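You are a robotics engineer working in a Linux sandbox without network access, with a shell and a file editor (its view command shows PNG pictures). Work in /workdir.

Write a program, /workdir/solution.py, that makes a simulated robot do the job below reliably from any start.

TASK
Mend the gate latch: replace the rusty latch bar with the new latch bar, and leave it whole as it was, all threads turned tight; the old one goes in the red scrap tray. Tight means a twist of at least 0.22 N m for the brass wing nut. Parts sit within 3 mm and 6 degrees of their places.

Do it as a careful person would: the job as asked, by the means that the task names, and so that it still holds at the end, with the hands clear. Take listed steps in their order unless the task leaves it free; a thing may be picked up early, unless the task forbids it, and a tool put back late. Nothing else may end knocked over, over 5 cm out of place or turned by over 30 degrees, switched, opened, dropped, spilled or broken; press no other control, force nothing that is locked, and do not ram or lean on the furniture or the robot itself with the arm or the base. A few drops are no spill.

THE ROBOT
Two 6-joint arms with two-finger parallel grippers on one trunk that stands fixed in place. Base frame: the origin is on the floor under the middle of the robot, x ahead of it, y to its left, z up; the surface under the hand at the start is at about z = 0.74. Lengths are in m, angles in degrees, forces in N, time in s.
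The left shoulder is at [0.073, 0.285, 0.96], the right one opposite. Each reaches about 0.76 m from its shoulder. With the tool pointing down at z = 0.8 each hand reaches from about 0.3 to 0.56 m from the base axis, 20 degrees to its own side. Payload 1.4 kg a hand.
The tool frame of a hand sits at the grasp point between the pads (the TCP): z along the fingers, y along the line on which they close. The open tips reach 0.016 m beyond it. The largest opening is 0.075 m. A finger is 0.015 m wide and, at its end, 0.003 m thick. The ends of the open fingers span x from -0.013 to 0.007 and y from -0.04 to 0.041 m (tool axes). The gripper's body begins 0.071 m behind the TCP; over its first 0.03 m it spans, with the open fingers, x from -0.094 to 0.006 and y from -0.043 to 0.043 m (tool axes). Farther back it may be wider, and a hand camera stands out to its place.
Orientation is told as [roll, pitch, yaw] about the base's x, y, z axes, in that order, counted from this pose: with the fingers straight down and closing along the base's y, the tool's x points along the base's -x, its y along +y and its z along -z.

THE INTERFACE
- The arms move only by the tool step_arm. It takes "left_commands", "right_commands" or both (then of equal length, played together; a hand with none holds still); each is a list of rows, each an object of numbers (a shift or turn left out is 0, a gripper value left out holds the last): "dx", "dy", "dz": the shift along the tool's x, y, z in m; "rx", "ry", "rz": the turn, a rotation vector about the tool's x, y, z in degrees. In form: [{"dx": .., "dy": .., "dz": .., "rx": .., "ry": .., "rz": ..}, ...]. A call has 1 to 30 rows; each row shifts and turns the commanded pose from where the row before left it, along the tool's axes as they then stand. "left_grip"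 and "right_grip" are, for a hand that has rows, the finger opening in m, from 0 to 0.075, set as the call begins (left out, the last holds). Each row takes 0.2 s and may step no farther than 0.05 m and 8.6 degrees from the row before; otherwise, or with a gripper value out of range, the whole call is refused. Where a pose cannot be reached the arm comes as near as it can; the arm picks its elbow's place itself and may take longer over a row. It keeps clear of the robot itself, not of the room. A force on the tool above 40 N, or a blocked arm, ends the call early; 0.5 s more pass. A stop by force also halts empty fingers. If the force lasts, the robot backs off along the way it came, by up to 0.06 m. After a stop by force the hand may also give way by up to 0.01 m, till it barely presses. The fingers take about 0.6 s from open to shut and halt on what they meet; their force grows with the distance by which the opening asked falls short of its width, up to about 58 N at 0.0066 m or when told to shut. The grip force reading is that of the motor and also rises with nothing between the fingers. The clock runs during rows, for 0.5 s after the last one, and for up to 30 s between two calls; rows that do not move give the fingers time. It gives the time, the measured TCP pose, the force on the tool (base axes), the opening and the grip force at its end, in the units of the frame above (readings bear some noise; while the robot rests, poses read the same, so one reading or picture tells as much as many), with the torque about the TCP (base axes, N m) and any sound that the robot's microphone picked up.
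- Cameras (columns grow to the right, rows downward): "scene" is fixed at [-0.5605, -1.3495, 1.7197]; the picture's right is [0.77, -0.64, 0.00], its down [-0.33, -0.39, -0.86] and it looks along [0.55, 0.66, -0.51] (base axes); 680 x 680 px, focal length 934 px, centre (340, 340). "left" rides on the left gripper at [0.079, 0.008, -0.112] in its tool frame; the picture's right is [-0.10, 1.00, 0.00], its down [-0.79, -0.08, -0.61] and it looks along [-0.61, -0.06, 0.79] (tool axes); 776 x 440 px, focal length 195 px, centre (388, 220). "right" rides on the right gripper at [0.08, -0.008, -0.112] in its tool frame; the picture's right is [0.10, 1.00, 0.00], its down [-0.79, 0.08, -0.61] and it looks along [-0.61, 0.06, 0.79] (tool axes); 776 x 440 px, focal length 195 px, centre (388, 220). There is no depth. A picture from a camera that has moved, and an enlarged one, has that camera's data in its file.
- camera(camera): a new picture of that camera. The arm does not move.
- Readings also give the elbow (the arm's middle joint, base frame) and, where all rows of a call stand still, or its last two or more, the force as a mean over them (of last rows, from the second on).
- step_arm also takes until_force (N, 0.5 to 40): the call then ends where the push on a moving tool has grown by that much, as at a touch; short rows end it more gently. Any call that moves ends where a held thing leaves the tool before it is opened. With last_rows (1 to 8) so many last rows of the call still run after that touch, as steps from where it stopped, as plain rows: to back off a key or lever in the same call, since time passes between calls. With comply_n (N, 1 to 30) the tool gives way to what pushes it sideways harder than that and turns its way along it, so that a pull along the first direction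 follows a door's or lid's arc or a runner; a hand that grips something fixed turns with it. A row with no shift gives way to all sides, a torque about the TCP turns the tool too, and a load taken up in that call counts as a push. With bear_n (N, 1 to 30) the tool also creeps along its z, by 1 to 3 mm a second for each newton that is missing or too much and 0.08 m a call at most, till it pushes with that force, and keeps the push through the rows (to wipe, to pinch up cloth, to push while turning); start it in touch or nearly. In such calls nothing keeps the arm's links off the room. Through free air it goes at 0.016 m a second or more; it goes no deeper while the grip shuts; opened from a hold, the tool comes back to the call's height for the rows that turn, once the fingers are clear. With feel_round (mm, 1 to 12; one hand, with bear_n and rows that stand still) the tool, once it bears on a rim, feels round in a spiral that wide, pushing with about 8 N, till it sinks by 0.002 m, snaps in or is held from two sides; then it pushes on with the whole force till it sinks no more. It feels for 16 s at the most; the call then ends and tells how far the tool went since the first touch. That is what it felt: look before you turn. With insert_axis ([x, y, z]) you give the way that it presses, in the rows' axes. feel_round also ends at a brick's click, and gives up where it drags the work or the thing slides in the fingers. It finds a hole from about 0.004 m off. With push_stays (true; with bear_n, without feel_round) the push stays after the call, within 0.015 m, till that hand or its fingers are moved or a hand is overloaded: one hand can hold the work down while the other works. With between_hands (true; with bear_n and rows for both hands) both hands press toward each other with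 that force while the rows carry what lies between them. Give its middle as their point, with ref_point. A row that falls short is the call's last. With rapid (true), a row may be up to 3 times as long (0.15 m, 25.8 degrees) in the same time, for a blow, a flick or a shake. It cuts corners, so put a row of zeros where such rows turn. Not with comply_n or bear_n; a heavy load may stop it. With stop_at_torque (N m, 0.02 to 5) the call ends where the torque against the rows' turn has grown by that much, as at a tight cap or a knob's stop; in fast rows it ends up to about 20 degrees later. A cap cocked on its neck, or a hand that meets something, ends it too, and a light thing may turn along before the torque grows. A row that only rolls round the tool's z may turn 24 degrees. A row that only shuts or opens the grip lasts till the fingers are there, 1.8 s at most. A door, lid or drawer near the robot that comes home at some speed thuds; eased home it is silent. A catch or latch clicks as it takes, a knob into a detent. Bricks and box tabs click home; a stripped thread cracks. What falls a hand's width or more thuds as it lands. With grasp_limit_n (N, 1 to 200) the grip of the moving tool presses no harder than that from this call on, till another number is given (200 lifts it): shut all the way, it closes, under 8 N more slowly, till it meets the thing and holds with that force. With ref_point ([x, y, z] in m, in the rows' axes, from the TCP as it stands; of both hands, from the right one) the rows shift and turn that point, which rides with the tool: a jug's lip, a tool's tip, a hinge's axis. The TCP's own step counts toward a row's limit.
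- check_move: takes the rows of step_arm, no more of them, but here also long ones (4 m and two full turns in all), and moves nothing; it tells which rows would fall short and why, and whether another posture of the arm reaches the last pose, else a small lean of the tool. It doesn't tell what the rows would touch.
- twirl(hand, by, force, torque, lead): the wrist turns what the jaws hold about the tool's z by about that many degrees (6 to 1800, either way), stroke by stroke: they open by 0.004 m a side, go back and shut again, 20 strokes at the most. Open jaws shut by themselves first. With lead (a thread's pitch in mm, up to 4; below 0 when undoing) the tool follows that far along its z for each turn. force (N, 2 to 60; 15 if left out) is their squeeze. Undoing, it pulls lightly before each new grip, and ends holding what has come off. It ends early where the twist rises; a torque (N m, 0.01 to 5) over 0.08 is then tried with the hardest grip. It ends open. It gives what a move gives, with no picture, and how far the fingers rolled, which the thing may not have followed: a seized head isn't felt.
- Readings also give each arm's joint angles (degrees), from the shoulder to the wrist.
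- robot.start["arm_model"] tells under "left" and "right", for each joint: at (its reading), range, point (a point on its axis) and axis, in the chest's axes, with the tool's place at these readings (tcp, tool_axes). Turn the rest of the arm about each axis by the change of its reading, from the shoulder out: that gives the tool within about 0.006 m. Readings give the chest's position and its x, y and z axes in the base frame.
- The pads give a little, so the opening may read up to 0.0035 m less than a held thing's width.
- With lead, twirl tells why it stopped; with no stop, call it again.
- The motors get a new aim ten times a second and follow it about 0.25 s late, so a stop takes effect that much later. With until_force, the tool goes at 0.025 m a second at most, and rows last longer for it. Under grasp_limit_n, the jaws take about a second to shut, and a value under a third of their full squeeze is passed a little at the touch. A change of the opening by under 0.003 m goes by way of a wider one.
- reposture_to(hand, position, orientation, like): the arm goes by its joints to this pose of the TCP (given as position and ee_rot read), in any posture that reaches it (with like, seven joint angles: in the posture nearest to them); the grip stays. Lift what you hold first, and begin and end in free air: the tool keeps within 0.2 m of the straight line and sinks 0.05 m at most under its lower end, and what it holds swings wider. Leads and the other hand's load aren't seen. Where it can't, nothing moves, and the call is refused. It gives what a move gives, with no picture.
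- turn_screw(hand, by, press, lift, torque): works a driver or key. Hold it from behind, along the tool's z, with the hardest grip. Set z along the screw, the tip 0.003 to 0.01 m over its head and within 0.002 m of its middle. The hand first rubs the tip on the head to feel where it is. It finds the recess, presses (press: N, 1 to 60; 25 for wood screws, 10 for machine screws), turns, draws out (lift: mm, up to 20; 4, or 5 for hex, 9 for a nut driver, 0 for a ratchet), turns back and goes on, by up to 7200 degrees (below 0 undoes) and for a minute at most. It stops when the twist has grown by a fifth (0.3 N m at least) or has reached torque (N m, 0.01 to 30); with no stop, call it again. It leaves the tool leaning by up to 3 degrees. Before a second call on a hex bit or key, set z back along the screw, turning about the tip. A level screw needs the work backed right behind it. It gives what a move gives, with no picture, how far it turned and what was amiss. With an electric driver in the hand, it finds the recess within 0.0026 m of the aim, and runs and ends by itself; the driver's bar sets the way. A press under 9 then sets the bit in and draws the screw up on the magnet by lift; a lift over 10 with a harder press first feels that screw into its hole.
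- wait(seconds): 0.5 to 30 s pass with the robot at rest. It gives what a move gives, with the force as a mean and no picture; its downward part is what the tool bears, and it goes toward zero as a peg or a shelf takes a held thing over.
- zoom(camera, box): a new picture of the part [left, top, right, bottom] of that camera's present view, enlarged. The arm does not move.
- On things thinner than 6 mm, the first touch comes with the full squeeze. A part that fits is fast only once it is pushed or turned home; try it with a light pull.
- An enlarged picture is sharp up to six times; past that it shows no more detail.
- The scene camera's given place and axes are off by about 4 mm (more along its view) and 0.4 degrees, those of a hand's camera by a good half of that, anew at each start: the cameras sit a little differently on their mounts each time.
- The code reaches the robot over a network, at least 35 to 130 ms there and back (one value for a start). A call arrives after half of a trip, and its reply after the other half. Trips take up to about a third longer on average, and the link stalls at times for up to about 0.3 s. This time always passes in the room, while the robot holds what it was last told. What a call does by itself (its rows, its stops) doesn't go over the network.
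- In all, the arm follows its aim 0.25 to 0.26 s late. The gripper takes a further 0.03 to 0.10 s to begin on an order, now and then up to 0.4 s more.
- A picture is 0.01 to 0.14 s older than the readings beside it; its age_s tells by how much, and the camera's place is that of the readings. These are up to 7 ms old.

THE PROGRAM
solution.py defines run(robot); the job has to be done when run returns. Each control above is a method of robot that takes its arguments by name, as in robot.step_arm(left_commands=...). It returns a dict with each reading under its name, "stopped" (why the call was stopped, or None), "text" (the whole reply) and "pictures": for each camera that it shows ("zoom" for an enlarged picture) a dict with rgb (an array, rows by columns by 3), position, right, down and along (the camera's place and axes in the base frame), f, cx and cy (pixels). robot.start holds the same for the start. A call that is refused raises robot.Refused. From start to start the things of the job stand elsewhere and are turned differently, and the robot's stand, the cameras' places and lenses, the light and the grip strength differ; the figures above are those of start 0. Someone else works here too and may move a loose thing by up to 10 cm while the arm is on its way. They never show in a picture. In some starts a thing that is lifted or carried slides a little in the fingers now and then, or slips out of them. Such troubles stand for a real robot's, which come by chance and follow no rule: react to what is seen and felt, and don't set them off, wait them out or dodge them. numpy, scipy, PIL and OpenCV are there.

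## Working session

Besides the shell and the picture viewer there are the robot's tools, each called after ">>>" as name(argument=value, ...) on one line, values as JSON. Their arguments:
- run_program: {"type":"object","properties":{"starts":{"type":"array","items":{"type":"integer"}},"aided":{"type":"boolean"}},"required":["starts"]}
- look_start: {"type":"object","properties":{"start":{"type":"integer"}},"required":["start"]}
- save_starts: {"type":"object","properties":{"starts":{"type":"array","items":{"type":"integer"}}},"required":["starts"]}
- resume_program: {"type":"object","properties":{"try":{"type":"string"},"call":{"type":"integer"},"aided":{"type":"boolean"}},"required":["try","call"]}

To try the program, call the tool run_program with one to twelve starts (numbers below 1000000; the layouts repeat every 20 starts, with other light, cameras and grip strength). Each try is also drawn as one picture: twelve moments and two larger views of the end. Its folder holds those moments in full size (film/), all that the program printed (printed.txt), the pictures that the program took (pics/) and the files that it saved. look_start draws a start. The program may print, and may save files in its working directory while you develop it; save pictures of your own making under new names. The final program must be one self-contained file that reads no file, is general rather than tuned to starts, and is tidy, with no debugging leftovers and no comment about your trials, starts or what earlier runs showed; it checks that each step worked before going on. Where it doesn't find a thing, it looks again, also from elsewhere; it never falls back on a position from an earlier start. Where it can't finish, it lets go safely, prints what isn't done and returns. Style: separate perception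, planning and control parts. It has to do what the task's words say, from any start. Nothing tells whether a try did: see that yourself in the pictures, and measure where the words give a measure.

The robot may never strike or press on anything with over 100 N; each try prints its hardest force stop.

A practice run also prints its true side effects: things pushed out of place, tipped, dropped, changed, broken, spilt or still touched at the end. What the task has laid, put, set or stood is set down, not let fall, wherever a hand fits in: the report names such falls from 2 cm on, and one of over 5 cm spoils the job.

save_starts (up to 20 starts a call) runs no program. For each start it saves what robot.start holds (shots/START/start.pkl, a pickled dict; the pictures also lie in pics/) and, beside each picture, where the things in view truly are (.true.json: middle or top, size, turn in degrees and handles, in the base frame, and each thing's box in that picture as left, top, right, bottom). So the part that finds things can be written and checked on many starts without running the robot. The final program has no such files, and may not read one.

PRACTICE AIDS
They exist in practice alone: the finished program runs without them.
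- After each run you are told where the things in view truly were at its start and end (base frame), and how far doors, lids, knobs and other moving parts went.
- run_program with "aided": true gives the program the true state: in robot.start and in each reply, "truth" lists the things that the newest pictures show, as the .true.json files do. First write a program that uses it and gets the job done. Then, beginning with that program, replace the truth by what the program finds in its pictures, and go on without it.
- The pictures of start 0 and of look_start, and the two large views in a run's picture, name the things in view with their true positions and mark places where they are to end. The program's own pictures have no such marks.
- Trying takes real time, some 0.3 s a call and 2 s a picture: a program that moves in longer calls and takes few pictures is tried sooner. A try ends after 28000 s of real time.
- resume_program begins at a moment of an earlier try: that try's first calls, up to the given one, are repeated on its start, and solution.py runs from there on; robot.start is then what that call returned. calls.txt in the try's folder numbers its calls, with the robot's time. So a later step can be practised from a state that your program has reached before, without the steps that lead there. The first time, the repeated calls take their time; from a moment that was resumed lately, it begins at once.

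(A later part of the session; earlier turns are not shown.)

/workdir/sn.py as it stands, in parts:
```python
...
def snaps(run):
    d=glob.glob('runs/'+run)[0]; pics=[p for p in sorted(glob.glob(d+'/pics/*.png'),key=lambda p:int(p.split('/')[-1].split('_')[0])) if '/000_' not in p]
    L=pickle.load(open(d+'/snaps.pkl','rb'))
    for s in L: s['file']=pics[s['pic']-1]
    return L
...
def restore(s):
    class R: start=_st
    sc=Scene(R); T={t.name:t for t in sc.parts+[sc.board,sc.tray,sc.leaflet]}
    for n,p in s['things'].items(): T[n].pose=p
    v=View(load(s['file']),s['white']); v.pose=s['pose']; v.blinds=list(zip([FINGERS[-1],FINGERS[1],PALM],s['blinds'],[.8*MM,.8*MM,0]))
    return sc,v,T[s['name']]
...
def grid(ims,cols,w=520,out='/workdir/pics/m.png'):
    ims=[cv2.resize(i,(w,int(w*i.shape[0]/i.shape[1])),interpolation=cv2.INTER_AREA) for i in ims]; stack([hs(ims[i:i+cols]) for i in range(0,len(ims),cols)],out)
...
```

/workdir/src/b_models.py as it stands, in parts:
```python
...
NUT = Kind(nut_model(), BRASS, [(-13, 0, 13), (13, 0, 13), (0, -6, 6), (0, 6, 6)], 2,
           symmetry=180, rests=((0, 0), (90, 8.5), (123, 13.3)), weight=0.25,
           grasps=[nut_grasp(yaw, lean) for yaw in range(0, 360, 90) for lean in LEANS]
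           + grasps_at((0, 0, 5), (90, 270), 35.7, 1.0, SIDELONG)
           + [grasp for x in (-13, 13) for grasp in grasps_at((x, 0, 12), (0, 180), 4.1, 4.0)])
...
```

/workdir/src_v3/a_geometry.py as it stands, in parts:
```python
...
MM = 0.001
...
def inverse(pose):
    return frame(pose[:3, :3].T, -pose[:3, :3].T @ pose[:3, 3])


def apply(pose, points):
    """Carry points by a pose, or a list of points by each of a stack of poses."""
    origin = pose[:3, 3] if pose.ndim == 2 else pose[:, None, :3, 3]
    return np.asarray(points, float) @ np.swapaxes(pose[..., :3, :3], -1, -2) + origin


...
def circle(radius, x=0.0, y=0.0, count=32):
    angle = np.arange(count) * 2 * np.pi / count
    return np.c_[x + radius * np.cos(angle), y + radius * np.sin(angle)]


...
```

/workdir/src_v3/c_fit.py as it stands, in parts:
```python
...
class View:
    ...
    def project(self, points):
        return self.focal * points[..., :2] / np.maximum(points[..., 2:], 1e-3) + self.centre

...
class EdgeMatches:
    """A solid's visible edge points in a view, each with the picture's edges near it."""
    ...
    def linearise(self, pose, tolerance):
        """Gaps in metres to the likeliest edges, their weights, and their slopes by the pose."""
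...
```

View /workdir/pics/m.png

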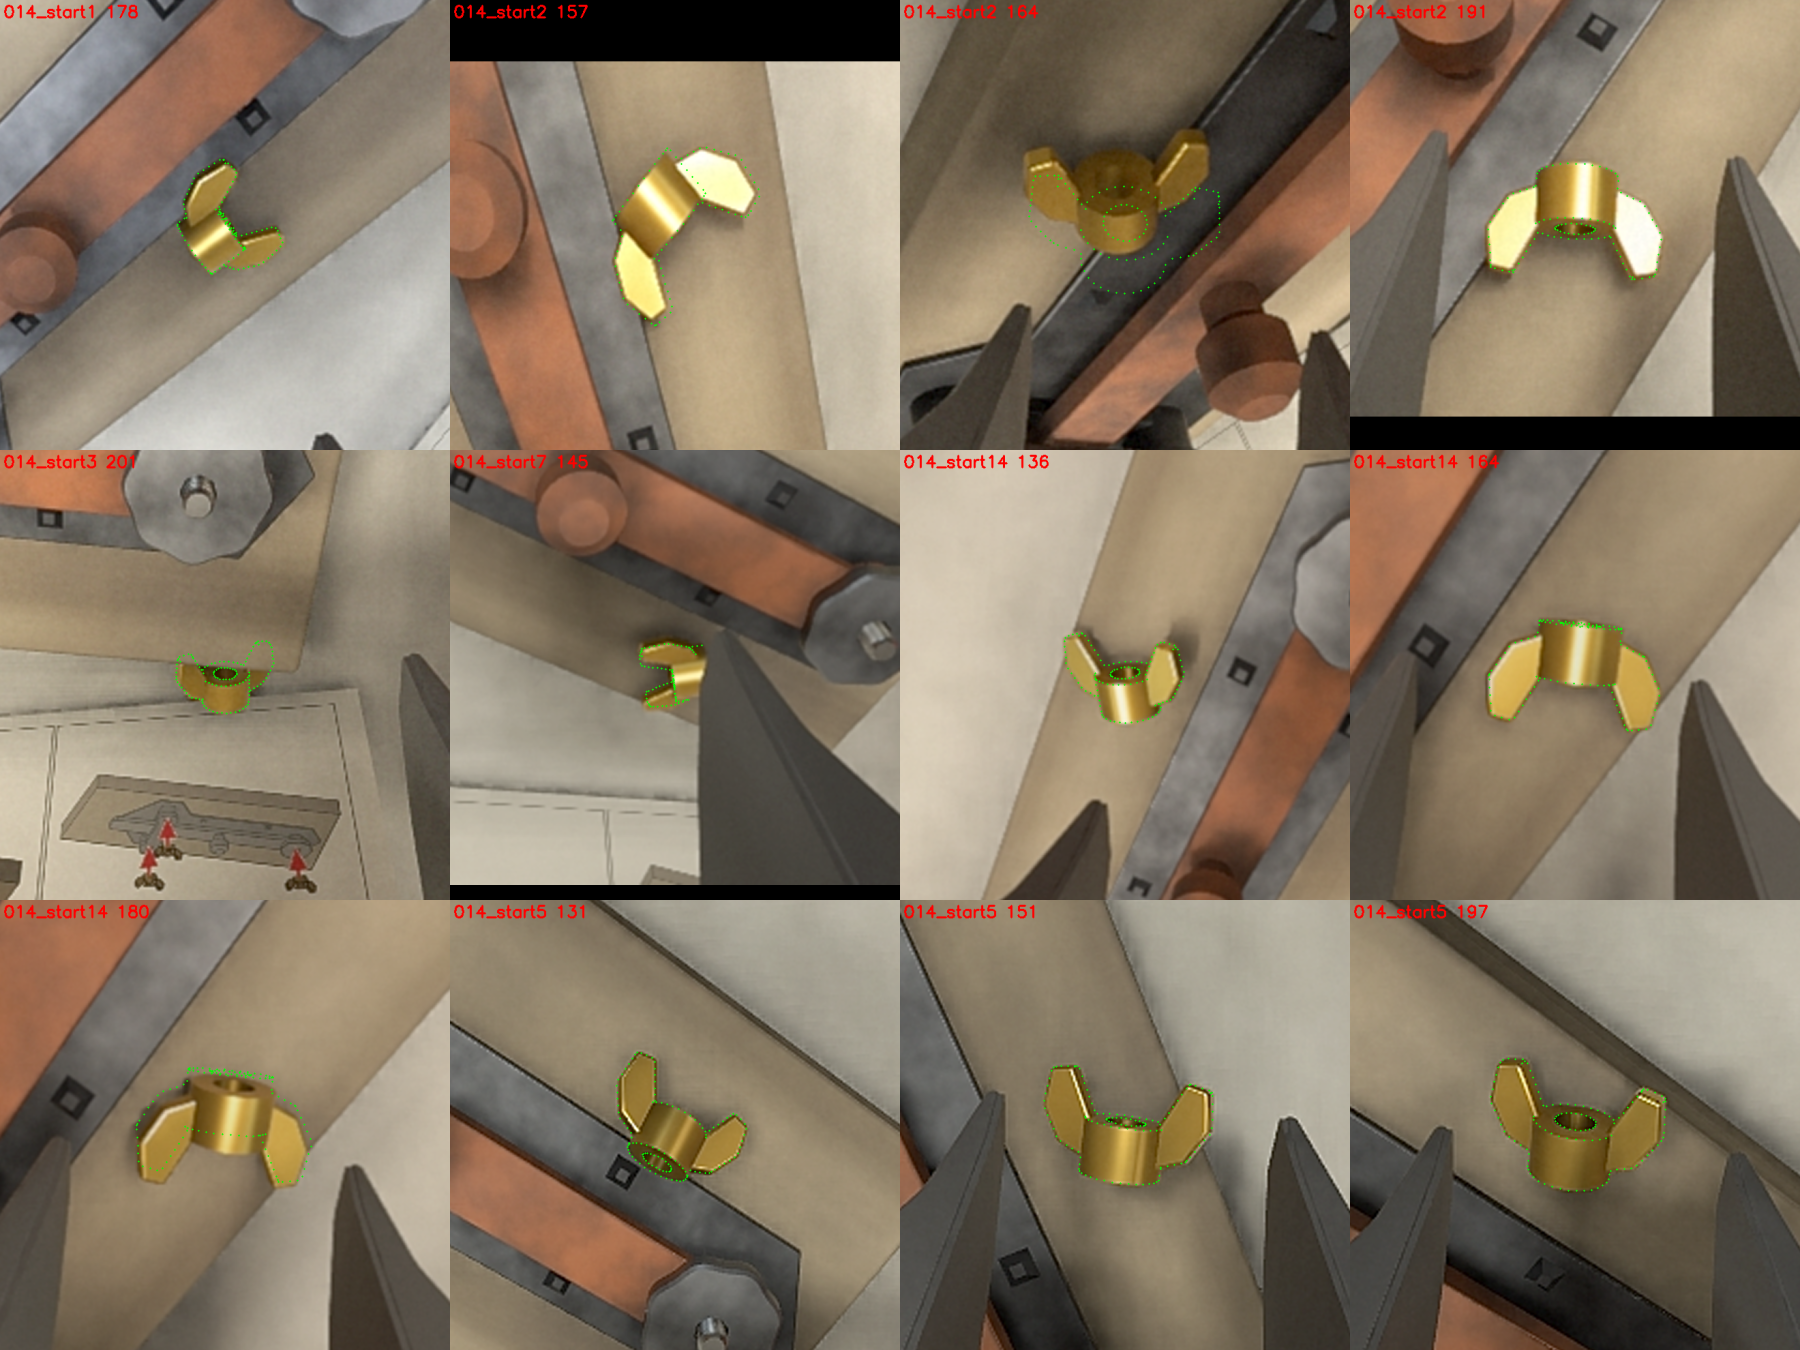

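```bash
cd /workdir && cat > t41.py <<'E'
from sn import *
ims=[]
for run,n in (('014_start2',191),('014_start14',164),('014_start5',151),('014_start5',197),('014_start5',131),('014_start14',136)):
    s=[x for x in snaps(run) if x['n']==n and x['name']=='pivot wing nut' and x.get('ok')][-1]
    sc,v,t=restore(s); p=s['after']; tc=inverse(v.pose); k=7
    m=EdgeMatches(v,NUT.solid,tc@p,(),1.6*MM); g,w,_=m.linearise(tc@p,.3*MM)
    im=cv2.resize((255*(v.rgb/255)**.75).astype(np.uint8),None,fx=k,fy=k,interpolation=cv2.INTER_CUBIC)
    for (a,b),ww in zip(((m.pixels+.5)*k).astype(int),w): cv2.circle(im,(int(a),int(b)),2,(0,200,0) if ww>.3 else (255,0,0),-1)
    c=((v.project(apply(tc@p,NUT.solid.middle))+.5)*k).astype(int); r=55*k; im=np.pad(im,((r,r),(r,r),(0,0))); ims.append(im[c[1]:c[1]+2*r,c[0]:c[0]+2*r])
grid(ims,3,600)
E
python3 t41.py
```

```text
(no output)
```

View /workdir/pics/m.png

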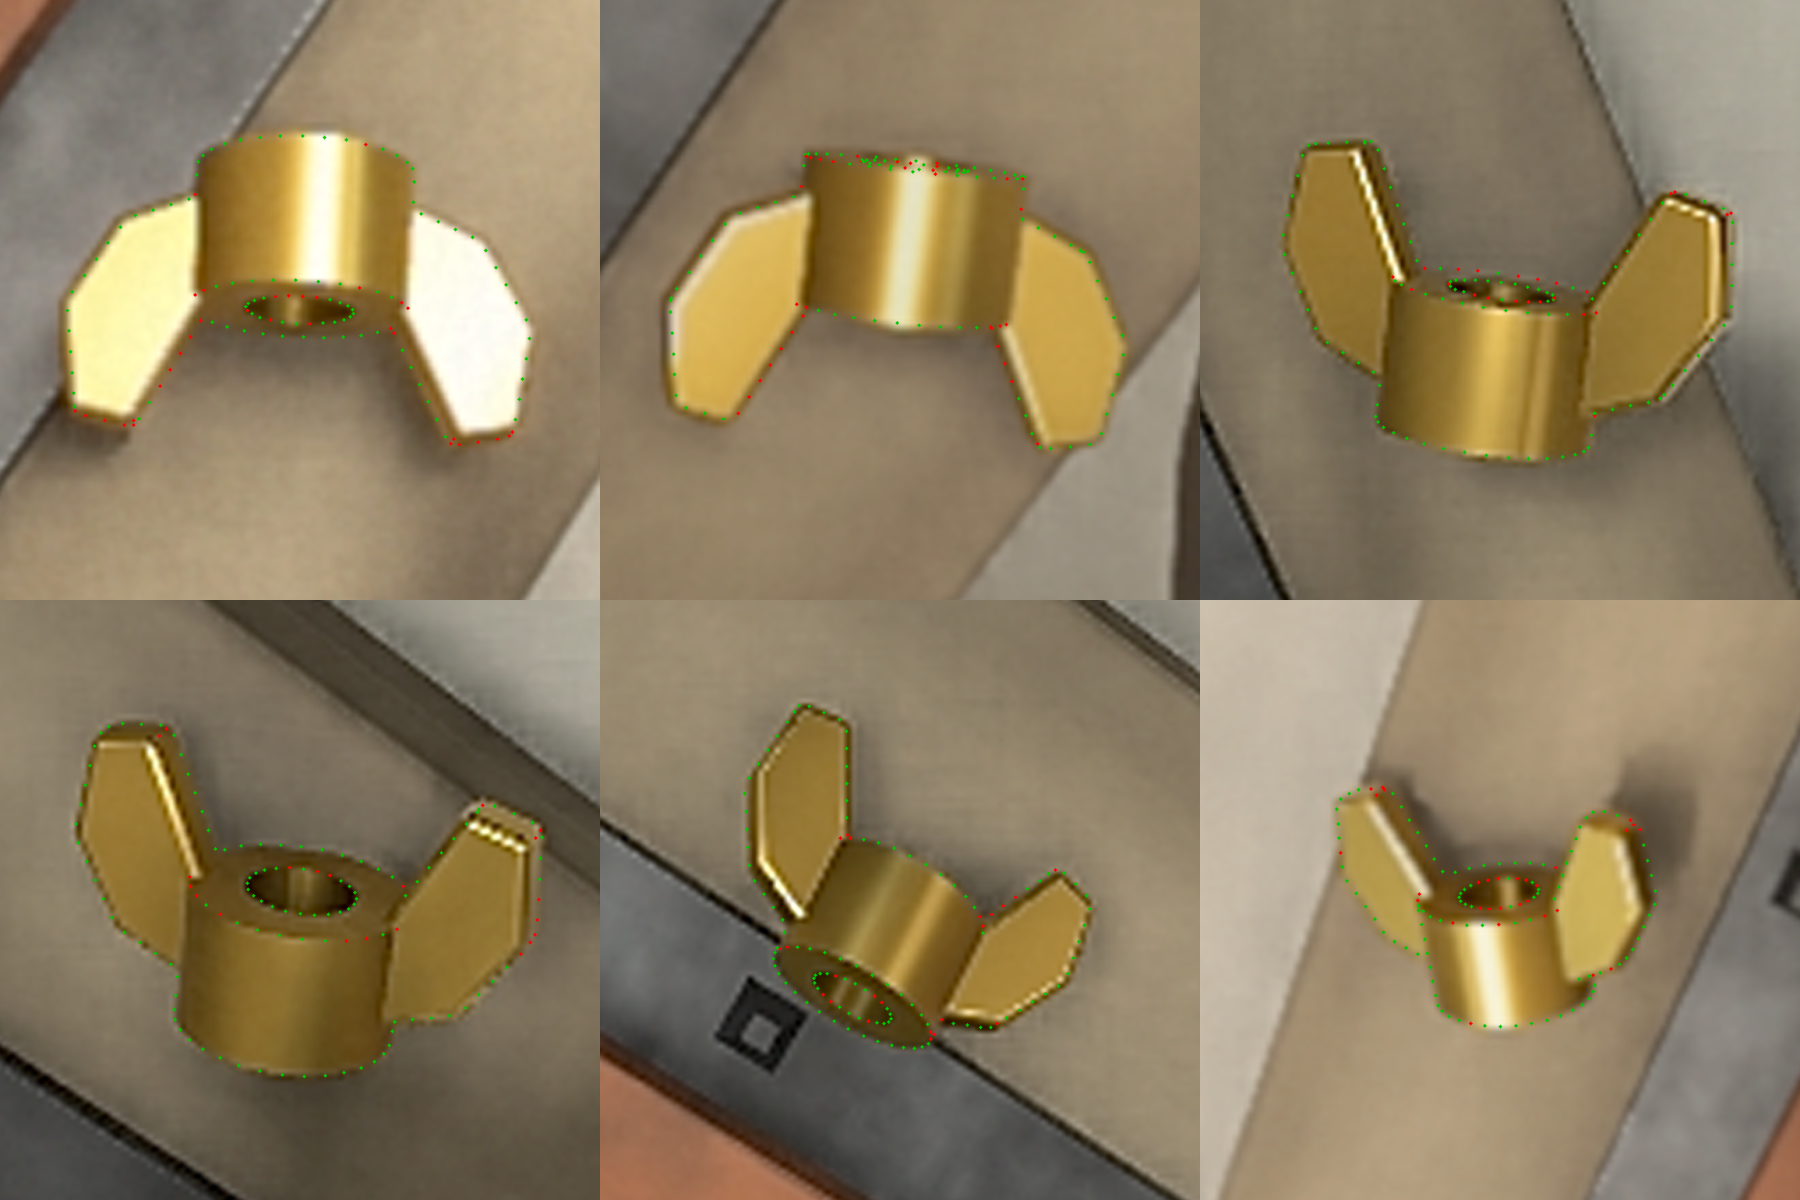

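```bash
cd /workdir && cp -r src src_v4 && cat sub.py && cat t34.py | head -60; cat t16.py | head -50
```

```text
def sub(f,*pairs):
    s=open(f).read()
    for a,b in zip(pairs[::2],pairs[1::2]):
        assert s.count(a)==1,(f,s.count(a),a); s=s.replace(a,b)
    open(f,'w').write(s)
def cut(f,a,b,new):
    s=open(f).read(); i=s.index(a); j=s.index(b,i+1) if b else len(s); open(f,'w').write(s[:i]+new+s[j:])
import sys,pickle
from solution import *
from util import truth
np.set_printoptions(suppress=True, linewidth=200, precision=1)
def world(s):
    class R: start=pickle.load(open(f'shots/{s}/start.pkl','rb'))
    m=Mender(R); sc=m.scene; T=truth(s)
    P=lambda n,dx=0,dy=0:planar(*T[n]['centre'][:2],TABLE,T[n]['yaw']+dy)@shift(dx)
    sc.board.pose=P('latch board'); sc.leaflet.pose=P('gate latch leaflet'); sc.tray.pose=P('red scrap tray',0,90)
    for p in sc.parts: p.pose=sc.seat(p)
    sc.new_bar.pose=P('new latch bar',-.115); return m
if __name__=='__main__':
  for s in map(int,sys.argv[1:]):
    m=world(s); sc=m.scene; pl=m.planner
    for nut in sc.nuts:
        p=pl.turning(nut); seat=sc.seat(nut); yaws=np.linspace(p.low,p.high,7); poses=np.array([seat@nut_grasp(y,p.lean).pose for y in yaws])
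        if p.cost>1.2: print(s,nut.name[:4],seat[:2,3]*1e3,p.arm.side,p.lean,p.period,round(p.low+yaw_of(seat)),f'c{p.cost:.1f}','room',round(pl.room(p.arm,poses,.046,nut).min(),2),pl.shading(p.arm,poses))
import pickle,time,sys
from solution import *
from util import truth
np.set_printoptions(suppress=True, linewidth=200, precision=0)
def setup(s):
    st=pickle.load(open(f'shots/{s%20}/start.pkl','rb')); T=truth(s)
    class R: start=st
    m=Mender(R); sc=m.scene
    P=lambda n,dx=0,dy=0:planar(*T[n]['centre'][:2],TABLE,T[n]['yaw']+dy)@shift(dx)
    sc.board.pose=P('latch board'); sc.leaflet.pose=P('gate latch leaflet'); sc.tray.pose=P('red scrap tray',0,90)
    for p in sc.parts: p.pose=sc.seat(p)
    sc.new_bar.pose=P('new latch bar',-.115); return m
def plan(m):
    sc=m.scene; pl=m.planner
    def tr(p,tg,arms=None,gr=None):
        t=pl.transfer(p,tg,arms,gr)
        if not t: raise Trouble(p.name)
        pl.active=t.arm; g=t.grasp.pose; a,b=hand_angles(p.pose@g),hand_angles(t.target@g)
        if p.kind is NUT: print(f'>{(inverse(sc.board.pose)@t.target)[:2,3]*1e3}c{t.cost:.1f}',end=' ')
        else:
            w,r=pl.route(t.arm,p.pose@g,t.target@g,t.grasp.width,p,inverse(g))
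            print(f'|{p.name[:3]} {t.arm.side[0]}{a[1]:.0f} y{a[2]:.0f}>{b[2]:.0f} c{t.cost:.1f}'+(f' r{r:.1f}' if r<.8 else '')+('*' if len(w)>2 else ''),end='')
        p.pose=t.target
    try:
        for n in sc.nuts:
            t=pl.turning(n); pl.active=t.arm; print(f'|{t.arm.side[0]}{t.lean} /{t.period} c{t.cost:.1f}',end=''); n.pose=raised(n.pose,.02); t.arm.held=n
            tr(n,pl.free_spots(n),[t.arm],[nut_grasp(t.high,t.lean)]); t.arm.held=None
        for p in(sc.strap,sc.rosette): tr(p,pl.free_spots(p))
        tr(sc.rusty_bar,pl.tray_spots(sc.rusty_bar)); tr(sc.new_bar,[(sc.seat(sc.new_bar),0)])
    except Trouble as e: print('FAIL',e,end='')
if __name__=='__main__':
  for s in map(int,sys.argv[1:]):
    t0=time.time(); print(s,end=''); plan(setup(s)); print(f' {time.time()-t0:.0f}s')
```

```bash
cd /workdir && cat mock.py; cat src/d_scene.py
```

```text
# kinematic mock of robot and perception: tests the job logic only. usage: mock.py SEED... (env SLIP=prob per row, MOVE=1)
import os,sys,pickle,time,io
from solution import *
import solution as S
from util import truth
SLIP=float(os.environ.get('SLIP',0)); MOVE=int(os.environ.get('MOVE',0)); NSLIP=int(os.environ.get('NSLIP',1))
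class W:
    class Refused(Exception): pass
    def __init__(w,seed):
        w.rng=np.random.default_rng(seed); s=seed%20; w.start=pickle.load(open(f'shots/{s}/start.pkl','rb')); T=truth(s)
        w.m=Mender(w); w.sc=sc=w.m.scene; w.T={t.name:t for t in sc.parts+[sc.board,sc.tray,sc.leaflet]}
        P=lambda n,dx=0,dy=0:planar(*T[n]['centre'][:2],TABLE,T[n]['yaw']+dy)@shift(dx)
        sc.board.pose=P('latch board'); sc.leaflet.pose=P('gate latch leaflet'); sc.tray.pose=P('red scrap tray',0,90)
        for p in sc.parts: p.pose=sc.seat(p)
        sc.new_bar.pose=P('new latch bar',-.115)
        w.h={n:0.0 for n in sc.nuts}; w.clock=0; w.ev=[]; w.slips=0; w.moved=False; w.worst=(1,)
        w.A={k:dict(cmd=a.read_pose,q=a.joints,pose=a.read_pose,o=.075,held=None,ih=None,T=0,k=a.kinematics) for k,a in w.m.arms.items()}
    def floor(w,p,pose):
        """how far the part has to be raised"""
        sc=w.sc; pts=apply(pose,p.kind.solid.points); need=(sc.ground(pts)-pts[:,2]).max()
        loc=inverse(sc.seat(p))@pose; H=np.array(p.kind.holes)*MM; holes=apply(loc,H); gap=np.linalg.norm((holes[:,None]-H)[...,:2],axis=2).min(1).max()
        top=STUD_TOP-p.seat[2,3]; was=apply(sc.from_seat(p),H)[:,2].max()<top-.5*MM and gap<6*MM
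        if gap<10*MM and tilt_of(pose)<30:
            fits=was or gap<(2*MM if p.kind is NUT else 1*MM)
            need=max(need,((8*MM if p.kind is NUT else 0) if fits else top)-holes[:,2].min())
        return need
    def land(w,p):
        pose=p.pose; fall=-w.floor(p,pose)
        if fall>.02: w.ev.append(f'fall {p.name} {fall*1e3:.0f}')
        roll=0
        if tilt_of(pose)>45 or fall>.02: roll=p.kind.rests[w.rng.integers(len(p.kind.rests)) if fall>.02 else 1][0]
        if tilt_of(pose)>45 and fall<=.02: new=pose
        else:
          for i in range(200):
            yaw=np.arctan2(pose[1,0],pose[0,0])/DEG; j=(fall>.02)*(1+i/5)
            new=planar(*(pose[:2,3]+j*w.rng.normal(size=2)*.012),pose[2,3],yaw+j*w.rng.normal()*(60 if p.kind is NUT else 8))@turn(x=roll)
            if not j or w.sc.clearance(p,raised(new,w.floor(p,new)+MM))>0: break
        p.pose=raised(new,w.floor(p,new))
        if w.sc.on_stud(p): p.pose[:2,3]=w.sc.seat(p)[:2,3]
    def step_arm(w,rapid=False,**kw):
        side=[k for k in kw if k.endswith('commands')][0].split('_')[0]; A=w.A[side]; sc=w.sc; text=''; stopped=None; rows=kw[side+'_commands']; g=kw.get(side+'_grip')
        assert 1<=len(rows)<=30
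        if g is not None:
            assert 0<=g<=.075
            if A['held'] and g>A['o']+MM:
                p=A['held']; A['held']=None
                if w.h.get(p) is None: w.land(p)
            if not A['held']:
                old,A['o']=A['o'],g
                for p in sc.parts:
                    q=apply(inverse(A['pose'])@p.pose,p.kind.solid.points); q=q[(q[:,0]>-8*MM)&(q[:,0]<6*MM)&(q[:,2]<16*MM)&(q[:,2]>-.03)&(abs(q[:,1])<old/2+MM)]
                    if len(q) and np.ptp(q[:,1])>g:
                        A['held']=p; A['o']=np.ptp(q[:,1])-1.5*MM; A['ih']=shift(y=-(q[:,1].max()+q[:,1].min())/2*(not sc.on_stud(p)))@inverse(A['pose'])@p.pose
        for r in rows:
            v=np.array([r.get(k,0) for k in Arm.ROW]); lim=3 if rapid else 1
            if np.linalg.norm(v[:3])>.05*lim or np.linalg.norm(v[3:])>8.6*lim: raise w.Refused('row too long')
            A['cmd']=A['cmd']@from_vector(v*[1,1,1,DEG,DEG,DEG]); k=A['k']; qc,ok=k.solve(A['cmd'],A['q']); p=A['held']; w.clock+=.2
            lo,hi=k.limits.copy(); lo[2]=0
            if not ok or (qc<lo).any() or (qc>hi).any(): text='out of reach'; A['cmd']=A['pose']; break
            if p:
                dq=p.kind.weight*k.forward(qc)[1][:,2]/Arm.STIFFNESS
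                for share in (1,.75,.5,.25,0):
                    if w.floor(p,k.chain(np.clip(A['q'],qc-share*dq-Arm.FRICTION,qc-share*dq+Arm.FRICTION))[0]@A['ih'])<=0: break
                qc=qc-share*dq
            q=np.clip(A['q'],qc-Arm.FRICTION,qc+Arm.FRICTION); pose=k.chain(q)[0]; A['T']=0
            if p is sc.rusty_bar and any(h is not None for h in w.h.values()):
                step=shift(max(0,pose[0,3]-A['pose'][0,3]-.025)); pose=step@A['pose']; q,_=k.solve(pose,q)
                for t in [sc.board]+[t for t in sc.parts if t is not sc.new_bar]: t.pose=step@t.pose
                if step[0,3] and 'slid' not in w.ev: w.ev.append('slid')
            elif p:
                d=wrap(yaw_of(pose@A['ih'])-yaw_of(p.pose))
                if w.h.get(p) is None:
                    need=w.floor(p,pose@A['ih']); pose=raised(pose,max(0,need))
                    if (need>0 or share<1) and np.linalg.norm((pose-A['pose'])[:2,3])<.006: pose[:2,3]=A['pose'][:2,3]
                    p.pose=pose@A['ih']
                    if need>.015: w.ev.append(f'press {p.name} {need*1e3:.0f}')
                    if p.kind is NUT and need>0 and d<-3 and sc.on_stud(p): w.h[p]=8*MM
                    if need<-.004 and w.rng.random()<SLIP*3: A['ih']=turn(y=w.rng.normal()*3)@shift(z=abs(w.rng.normal())*MM)@A['ih']
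                    if need<-.004 and w.slips<NSLIP and w.rng.random()<SLIP:
                        w.slips+=1; A['held']=None; A['o']=0; w.land(p); w.ev.append(f'slip {p.name} tilt{tilt_of(p.pose):.0f}'); text='the held thing left the tool'
                else:
                    w.h[p]=max(w.h[p]+PITCH*d/360,-PITCH*40/360); A['T']=.06*(d<0)+max(0,-w.h[p])/PITCH*360*.021
                    p.pose=sc.seat(p)@planar(0,0,w.h[p],yaw_of(sc.from_seat(p))+d); pose=shift(*(p.pose-pose@A['ih'])[:3,3])@pose
                    if w.h[p]>8.3*MM: w.h[p]=None
                q,_=k.solve(pose,q)
            A['q'],A['pose']=q,pose
            if text: stopped=text; A['cmd']=pose; break
            w.trail.append((pose,A['o']))
        if w.trail:
            near=min(sc.parts,key=lambda t:np.linalg.norm(t.middle-A['pose'][:3,3]))
            rm=S.Planner.room(w.m.planner,w.m.arms[side],[t[0] for t in w.trail],A['o'],A['held'] or near,None).min(); w.trail.clear()
            w.worst=min(w.worst,(round(float(rm),2),round(w.clock)))
        w.clock+=.6; o=dict(text=text,stopped=stopped,clock=w.clock)
        for s,B in w.A.items():
            o.update({s+'_position':B['pose'][:3,3],s+'_ee_rot':hand_angles(B['pose']),s+'_joint angles':np.insert(B['q'],2,0)/DEG,s+'_opening':B['o'],s+'_wrist_force':np.zeros(3),s+'_ft_torque':[0,0,B['T']]})
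        for t in [sc.new_bar]:
            if MOVE and not w.moved and not A['held'] and np.linalg.norm(A['pose'][:3,3]-t.middle)<.13:
                w.moved=True
                for i in range(99):
                    a=w.rng.random()*6.3; new=shift(*(w.rng.uniform(.04,.1)*np.array([np.cos(a),np.sin(a),0])))@t.pose; pts=apply(new,t.kind.solid.extremes)
                    if sc.clearance(t,new)>.02 and pts[:,0].min()>sc.tray.pose[0,3]-.16 and LEAFLET.solid.distance(apply(inverse(sc.leaflet.pose),pts)).min()>.02 and pts[:,0].max()<sc.leaflet.pose[0,3]+.05: t.pose=new; w.ev.append('moved'); break
        return o
    trail=[]
class V: pass
def sees(v,t):
    p=apply(inverse(v.pose),t.middle); return p[2]>0 and abs(p[0]/p[2])<(1.9 if v.wide else .9) and (-1.1 if v.wide else -.85)<p[1]/p[2]<(1.1 if v.wide else .17)
def picture(sc,arm,wide=False):
    v=V(); v.pose=sc.calibration.camera(arm); v.wide=wide; w.clock+=1; w.pics+=1; return v
def near(th,guess):
    t=w.T[th.name].pose
    return t if guess is None else min((t@turn(z=a) for a in range(0,360,th.kind.symmetry)),key=lambda p:apart(p,guess,th.kind.solid.extremes))
def measure(sc,v,th,sigma=spread(3,1.5,1.5,4),guesses=None,least=0):
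    for guess in guesses or [th.pose]:
        t=near(th,guess); ok=sees(v,w.T[th.name]) and np.all(abs(to_vector(inverse(guess)@t))<2*sigma+spread(2,2,2,2))
        if ok: th.pose=t; break
    return ok
def seek(sc,v,th,nr,radius,least=.7):
    ok=(sees(v,w.T[th.name]) or th is sc.leaflet) and np.linalg.norm((w.T[th.name].middle-nr[:3,3])[:2])<radius and least<=.95
    if ok: th.pose=near(th,th.pose)
    return .95*ok
def align(sc,arm,v):
    sc.calibration.state[3:]=0; sc.calibration.reset_board(w.sc.board.pose); sc._follow_board([]); return sees(v,w.sc.board) or True
Scene.picture,Scene.measure,Scene.seek,Scene.align,Scene.calibrate_mount=picture,measure,seek,align,lambda s,a:None
def sight(sc,v): sc.leaflet.pose=w.sc.leaflet.pose; return 2
Scene.sight_leaflet=sight
S.search=lambda *a:[w.sc.board.pose]
if hasattr(S,'hook'):
    for n in('measure','seek'): S.hook(Scene,n,S._m(n))
import signal
def _to(*a): raise TimeoutError
signal.signal(signal.SIGALRM,_to)
for seed in map(int,sys.argv[1:]):
    signal.alarm(int(os.environ.get('TO',100)))
    seed+=int(os.environ.get('ADD',0)); t0=time.time(); w=W(seed); w.pics=0; out=io.StringIO()
    try:
        with contextlib.redirect_stdout(out): S.run(w)
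    except Exception:
        import traceback; print([f.name for f in traceback.extract_tb(sys.exc_info()[2]) if f.name!='g'],repr(sys.exc_info()[1]))
    sc=w.sc; good=sc.in_tray(sc.rusty_bar) and all(sc.seated(p) for p in sc.parts[1:]) and all((h or 1)<-PITCH*11/360 for h in w.h.values())
    L=[l.replace('Setback: ','')[:200] for l in out.getvalue().split('\n') if l and 'mended' not in l and 'calls' not in l]
    print(seed,'OK' if good else 'FAIL',f'{w.clock:.0f}s p{w.pics} cpu{time.time()-t0:.0f}',w.worst,w.ev[:6],dict(collections.Counter(L)),flush=True)
class Calibration:
    """A Kalman filter for the board's place and for the errors of both arms' readings.

    Each arm has joint offsets, joint play, a passing error that fades as the arm moves away
    from where it last saw the board, and errors of its own place and of its camera's mount."""

    SIDES = ("left", "right")
    PRIORS = {"offset": np.array([0.8, 0.9, 0.9, 3.0, 2.5, 3.0]) * DEG,
              "play": np.array([0.06, 0.03, 0.03, 0.03, 0.08, 0.08]) * DEG,
              "passing": np.array([0.08, 0.15, 0.2, 0.2, 0.12, 0.12]) * DEG,
              "stand": spread(25, 10, 0.8, 0.01),
              "mount": spread(1.8, 1.8, 0.15, 0.15)}
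    FADE = 25 * DEG

    def __init__(self):
        self.at, deviations = {}, [np.array([0.5, 0.5, 3.0])]
        for count, (side, name) in enumerate(itertools.product(self.SIDES, self.PRIORS)):
            self.at[side, name] = slice(3 + 6 * count, 9 + 6 * count)
            deviations.append(self.PRIORS[name])
        self.covariance = np.diag(np.concatenate(deviations) ** 2)
        self.state = np.zeros(len(self.covariance))
        self.last_joints = {side: np.zeros(6) for side in self.SIDES}
        for side in self.SIDES:
            self.state[self.at[side, "play"]] = np.array([0.15, 0, 0, 0, 0.05, 0.05]) * DEG

    @property
    def board(self):
        return planar(self.state[0], self.state[1], TABLE, self.state[2] / DEG)

    @property
    def board_is_rough(self):
        return self.covariance[0, 0] > 0.04 ** 2

    def reset_board(self, pose):
        self.state[:3] = pose[0, 3], pose[1, 3], yaw_of(pose) * DEG
        self.covariance[:3], self.covariance[:, :3] = 0.0, 0.0
        self.covariance[:3, :3] = np.diag([0.05, 0.05, 0.3]) ** 2

    def _fade(self, side, joints):
        return np.exp(-np.linalg.norm(joints - self.last_joints[side]) / self.FADE)

    def joint_error(self, side, joints, play):
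        """True minus read joint angles; play tells which way each joint last moved."""
        offset, slack, passing = (self.state[self.at[side, name]]
                                  for name in ("offset", "play", "passing"))
        return offset - slack * play + self._fade(side, joints) * passing

    def offset(self, side):
        return self.state[self.at[side, "offset"]]

    def stand(self, side):
        """The shift and turn of the arm as a whole."""
        return SHOULDERS @ from_vector(self.state[self.at[side, "stand"]]) @ inverse(SHOULDERS)

    def anchor(self, arm):
        """Take in that the hand's position, unlike its turn, is read right to some millimetres."""
        def predict():
            return self.stand(arm.side) @ arm.kinematics.chain(joints + self.offset(arm.side))[0]

        ahead = SHOULDERS @ shift(0.29, arm.kinematics.points[0, 1]) @ FINGERS_DOWN
        joints, _ = arm.kinematics.solve(ahead)
        self.update(predict, Fit(ahead, information=np.diag(spread(2.5, 2, 90, 90) ** -2)), np.inf)

    def mount(self, arm):
        return displaced(arm.given_mount, self.state[self.at[arm.side, "mount"]])

    def camera(self, arm):
        return arm.pose @ self.mount(arm)

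    def advance(self, arm):
        """Carry the passing error over to the arm's present posture."""
        where, fade = self.at[arm.side, "passing"], 0.9 * self._fade(arm.side, arm.joints)
        self.state[where] *= fade
        self.covariance[where] *= fade
        self.covariance[:, where] *= fade
        self.covariance[where, where] += (1 - fade ** 2) * np.diag(self.PRIORS["passing"] ** 2)
        self.covariance[:3, :3] += np.diag([0.05 * MM, 0.05 * MM, 0.02 * DEG]) ** 2
        self.last_joints[arm.side] = arm.joints

    def _slopes(self, predict):
        back, columns = inverse(predict()), []
        for index in range(len(self.state)):
            self.state[index] += 1e-5
            columns.append(to_vector(back @ predict()) / 1e-5)
            self.state[index] -= 1e-5
        return np.transpose(columns)

    def uncertainty(self, predict):
        slopes = self._slopes(predict)
        return np.sqrt(np.diag(slopes @ self.covariance @ slopes.T))

    def update(self, predict, fit, gate):
        """Take in a measurement of the pose that predict() gives, unless it is too far off."""
        noise = np.linalg.inv(fit.information + np.eye(6))
        noise += np.diag(spread(0.03, 0.05, 0.03, 0.02) ** 2)
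        before = self.state.copy()
        for _ in range(2):
            slopes = self._slopes(predict)
            surprise = to_vector(inverse(predict()) @ fit.pose) + slopes @ (self.state - before)
            weight = np.linalg.inv(slopes @ self.covariance @ slopes.T + noise)
            gain = self.covariance @ slopes.T @ weight
            self.state = before + gain @ surprise
        if surprise @ weight @ surprise > gate ** 2:
            self.state = before
            return False
        self.covariance -= gain @ slopes @ self.covariance
        self.covariance = (self.covariance + self.covariance.T) / 2
        return True
```

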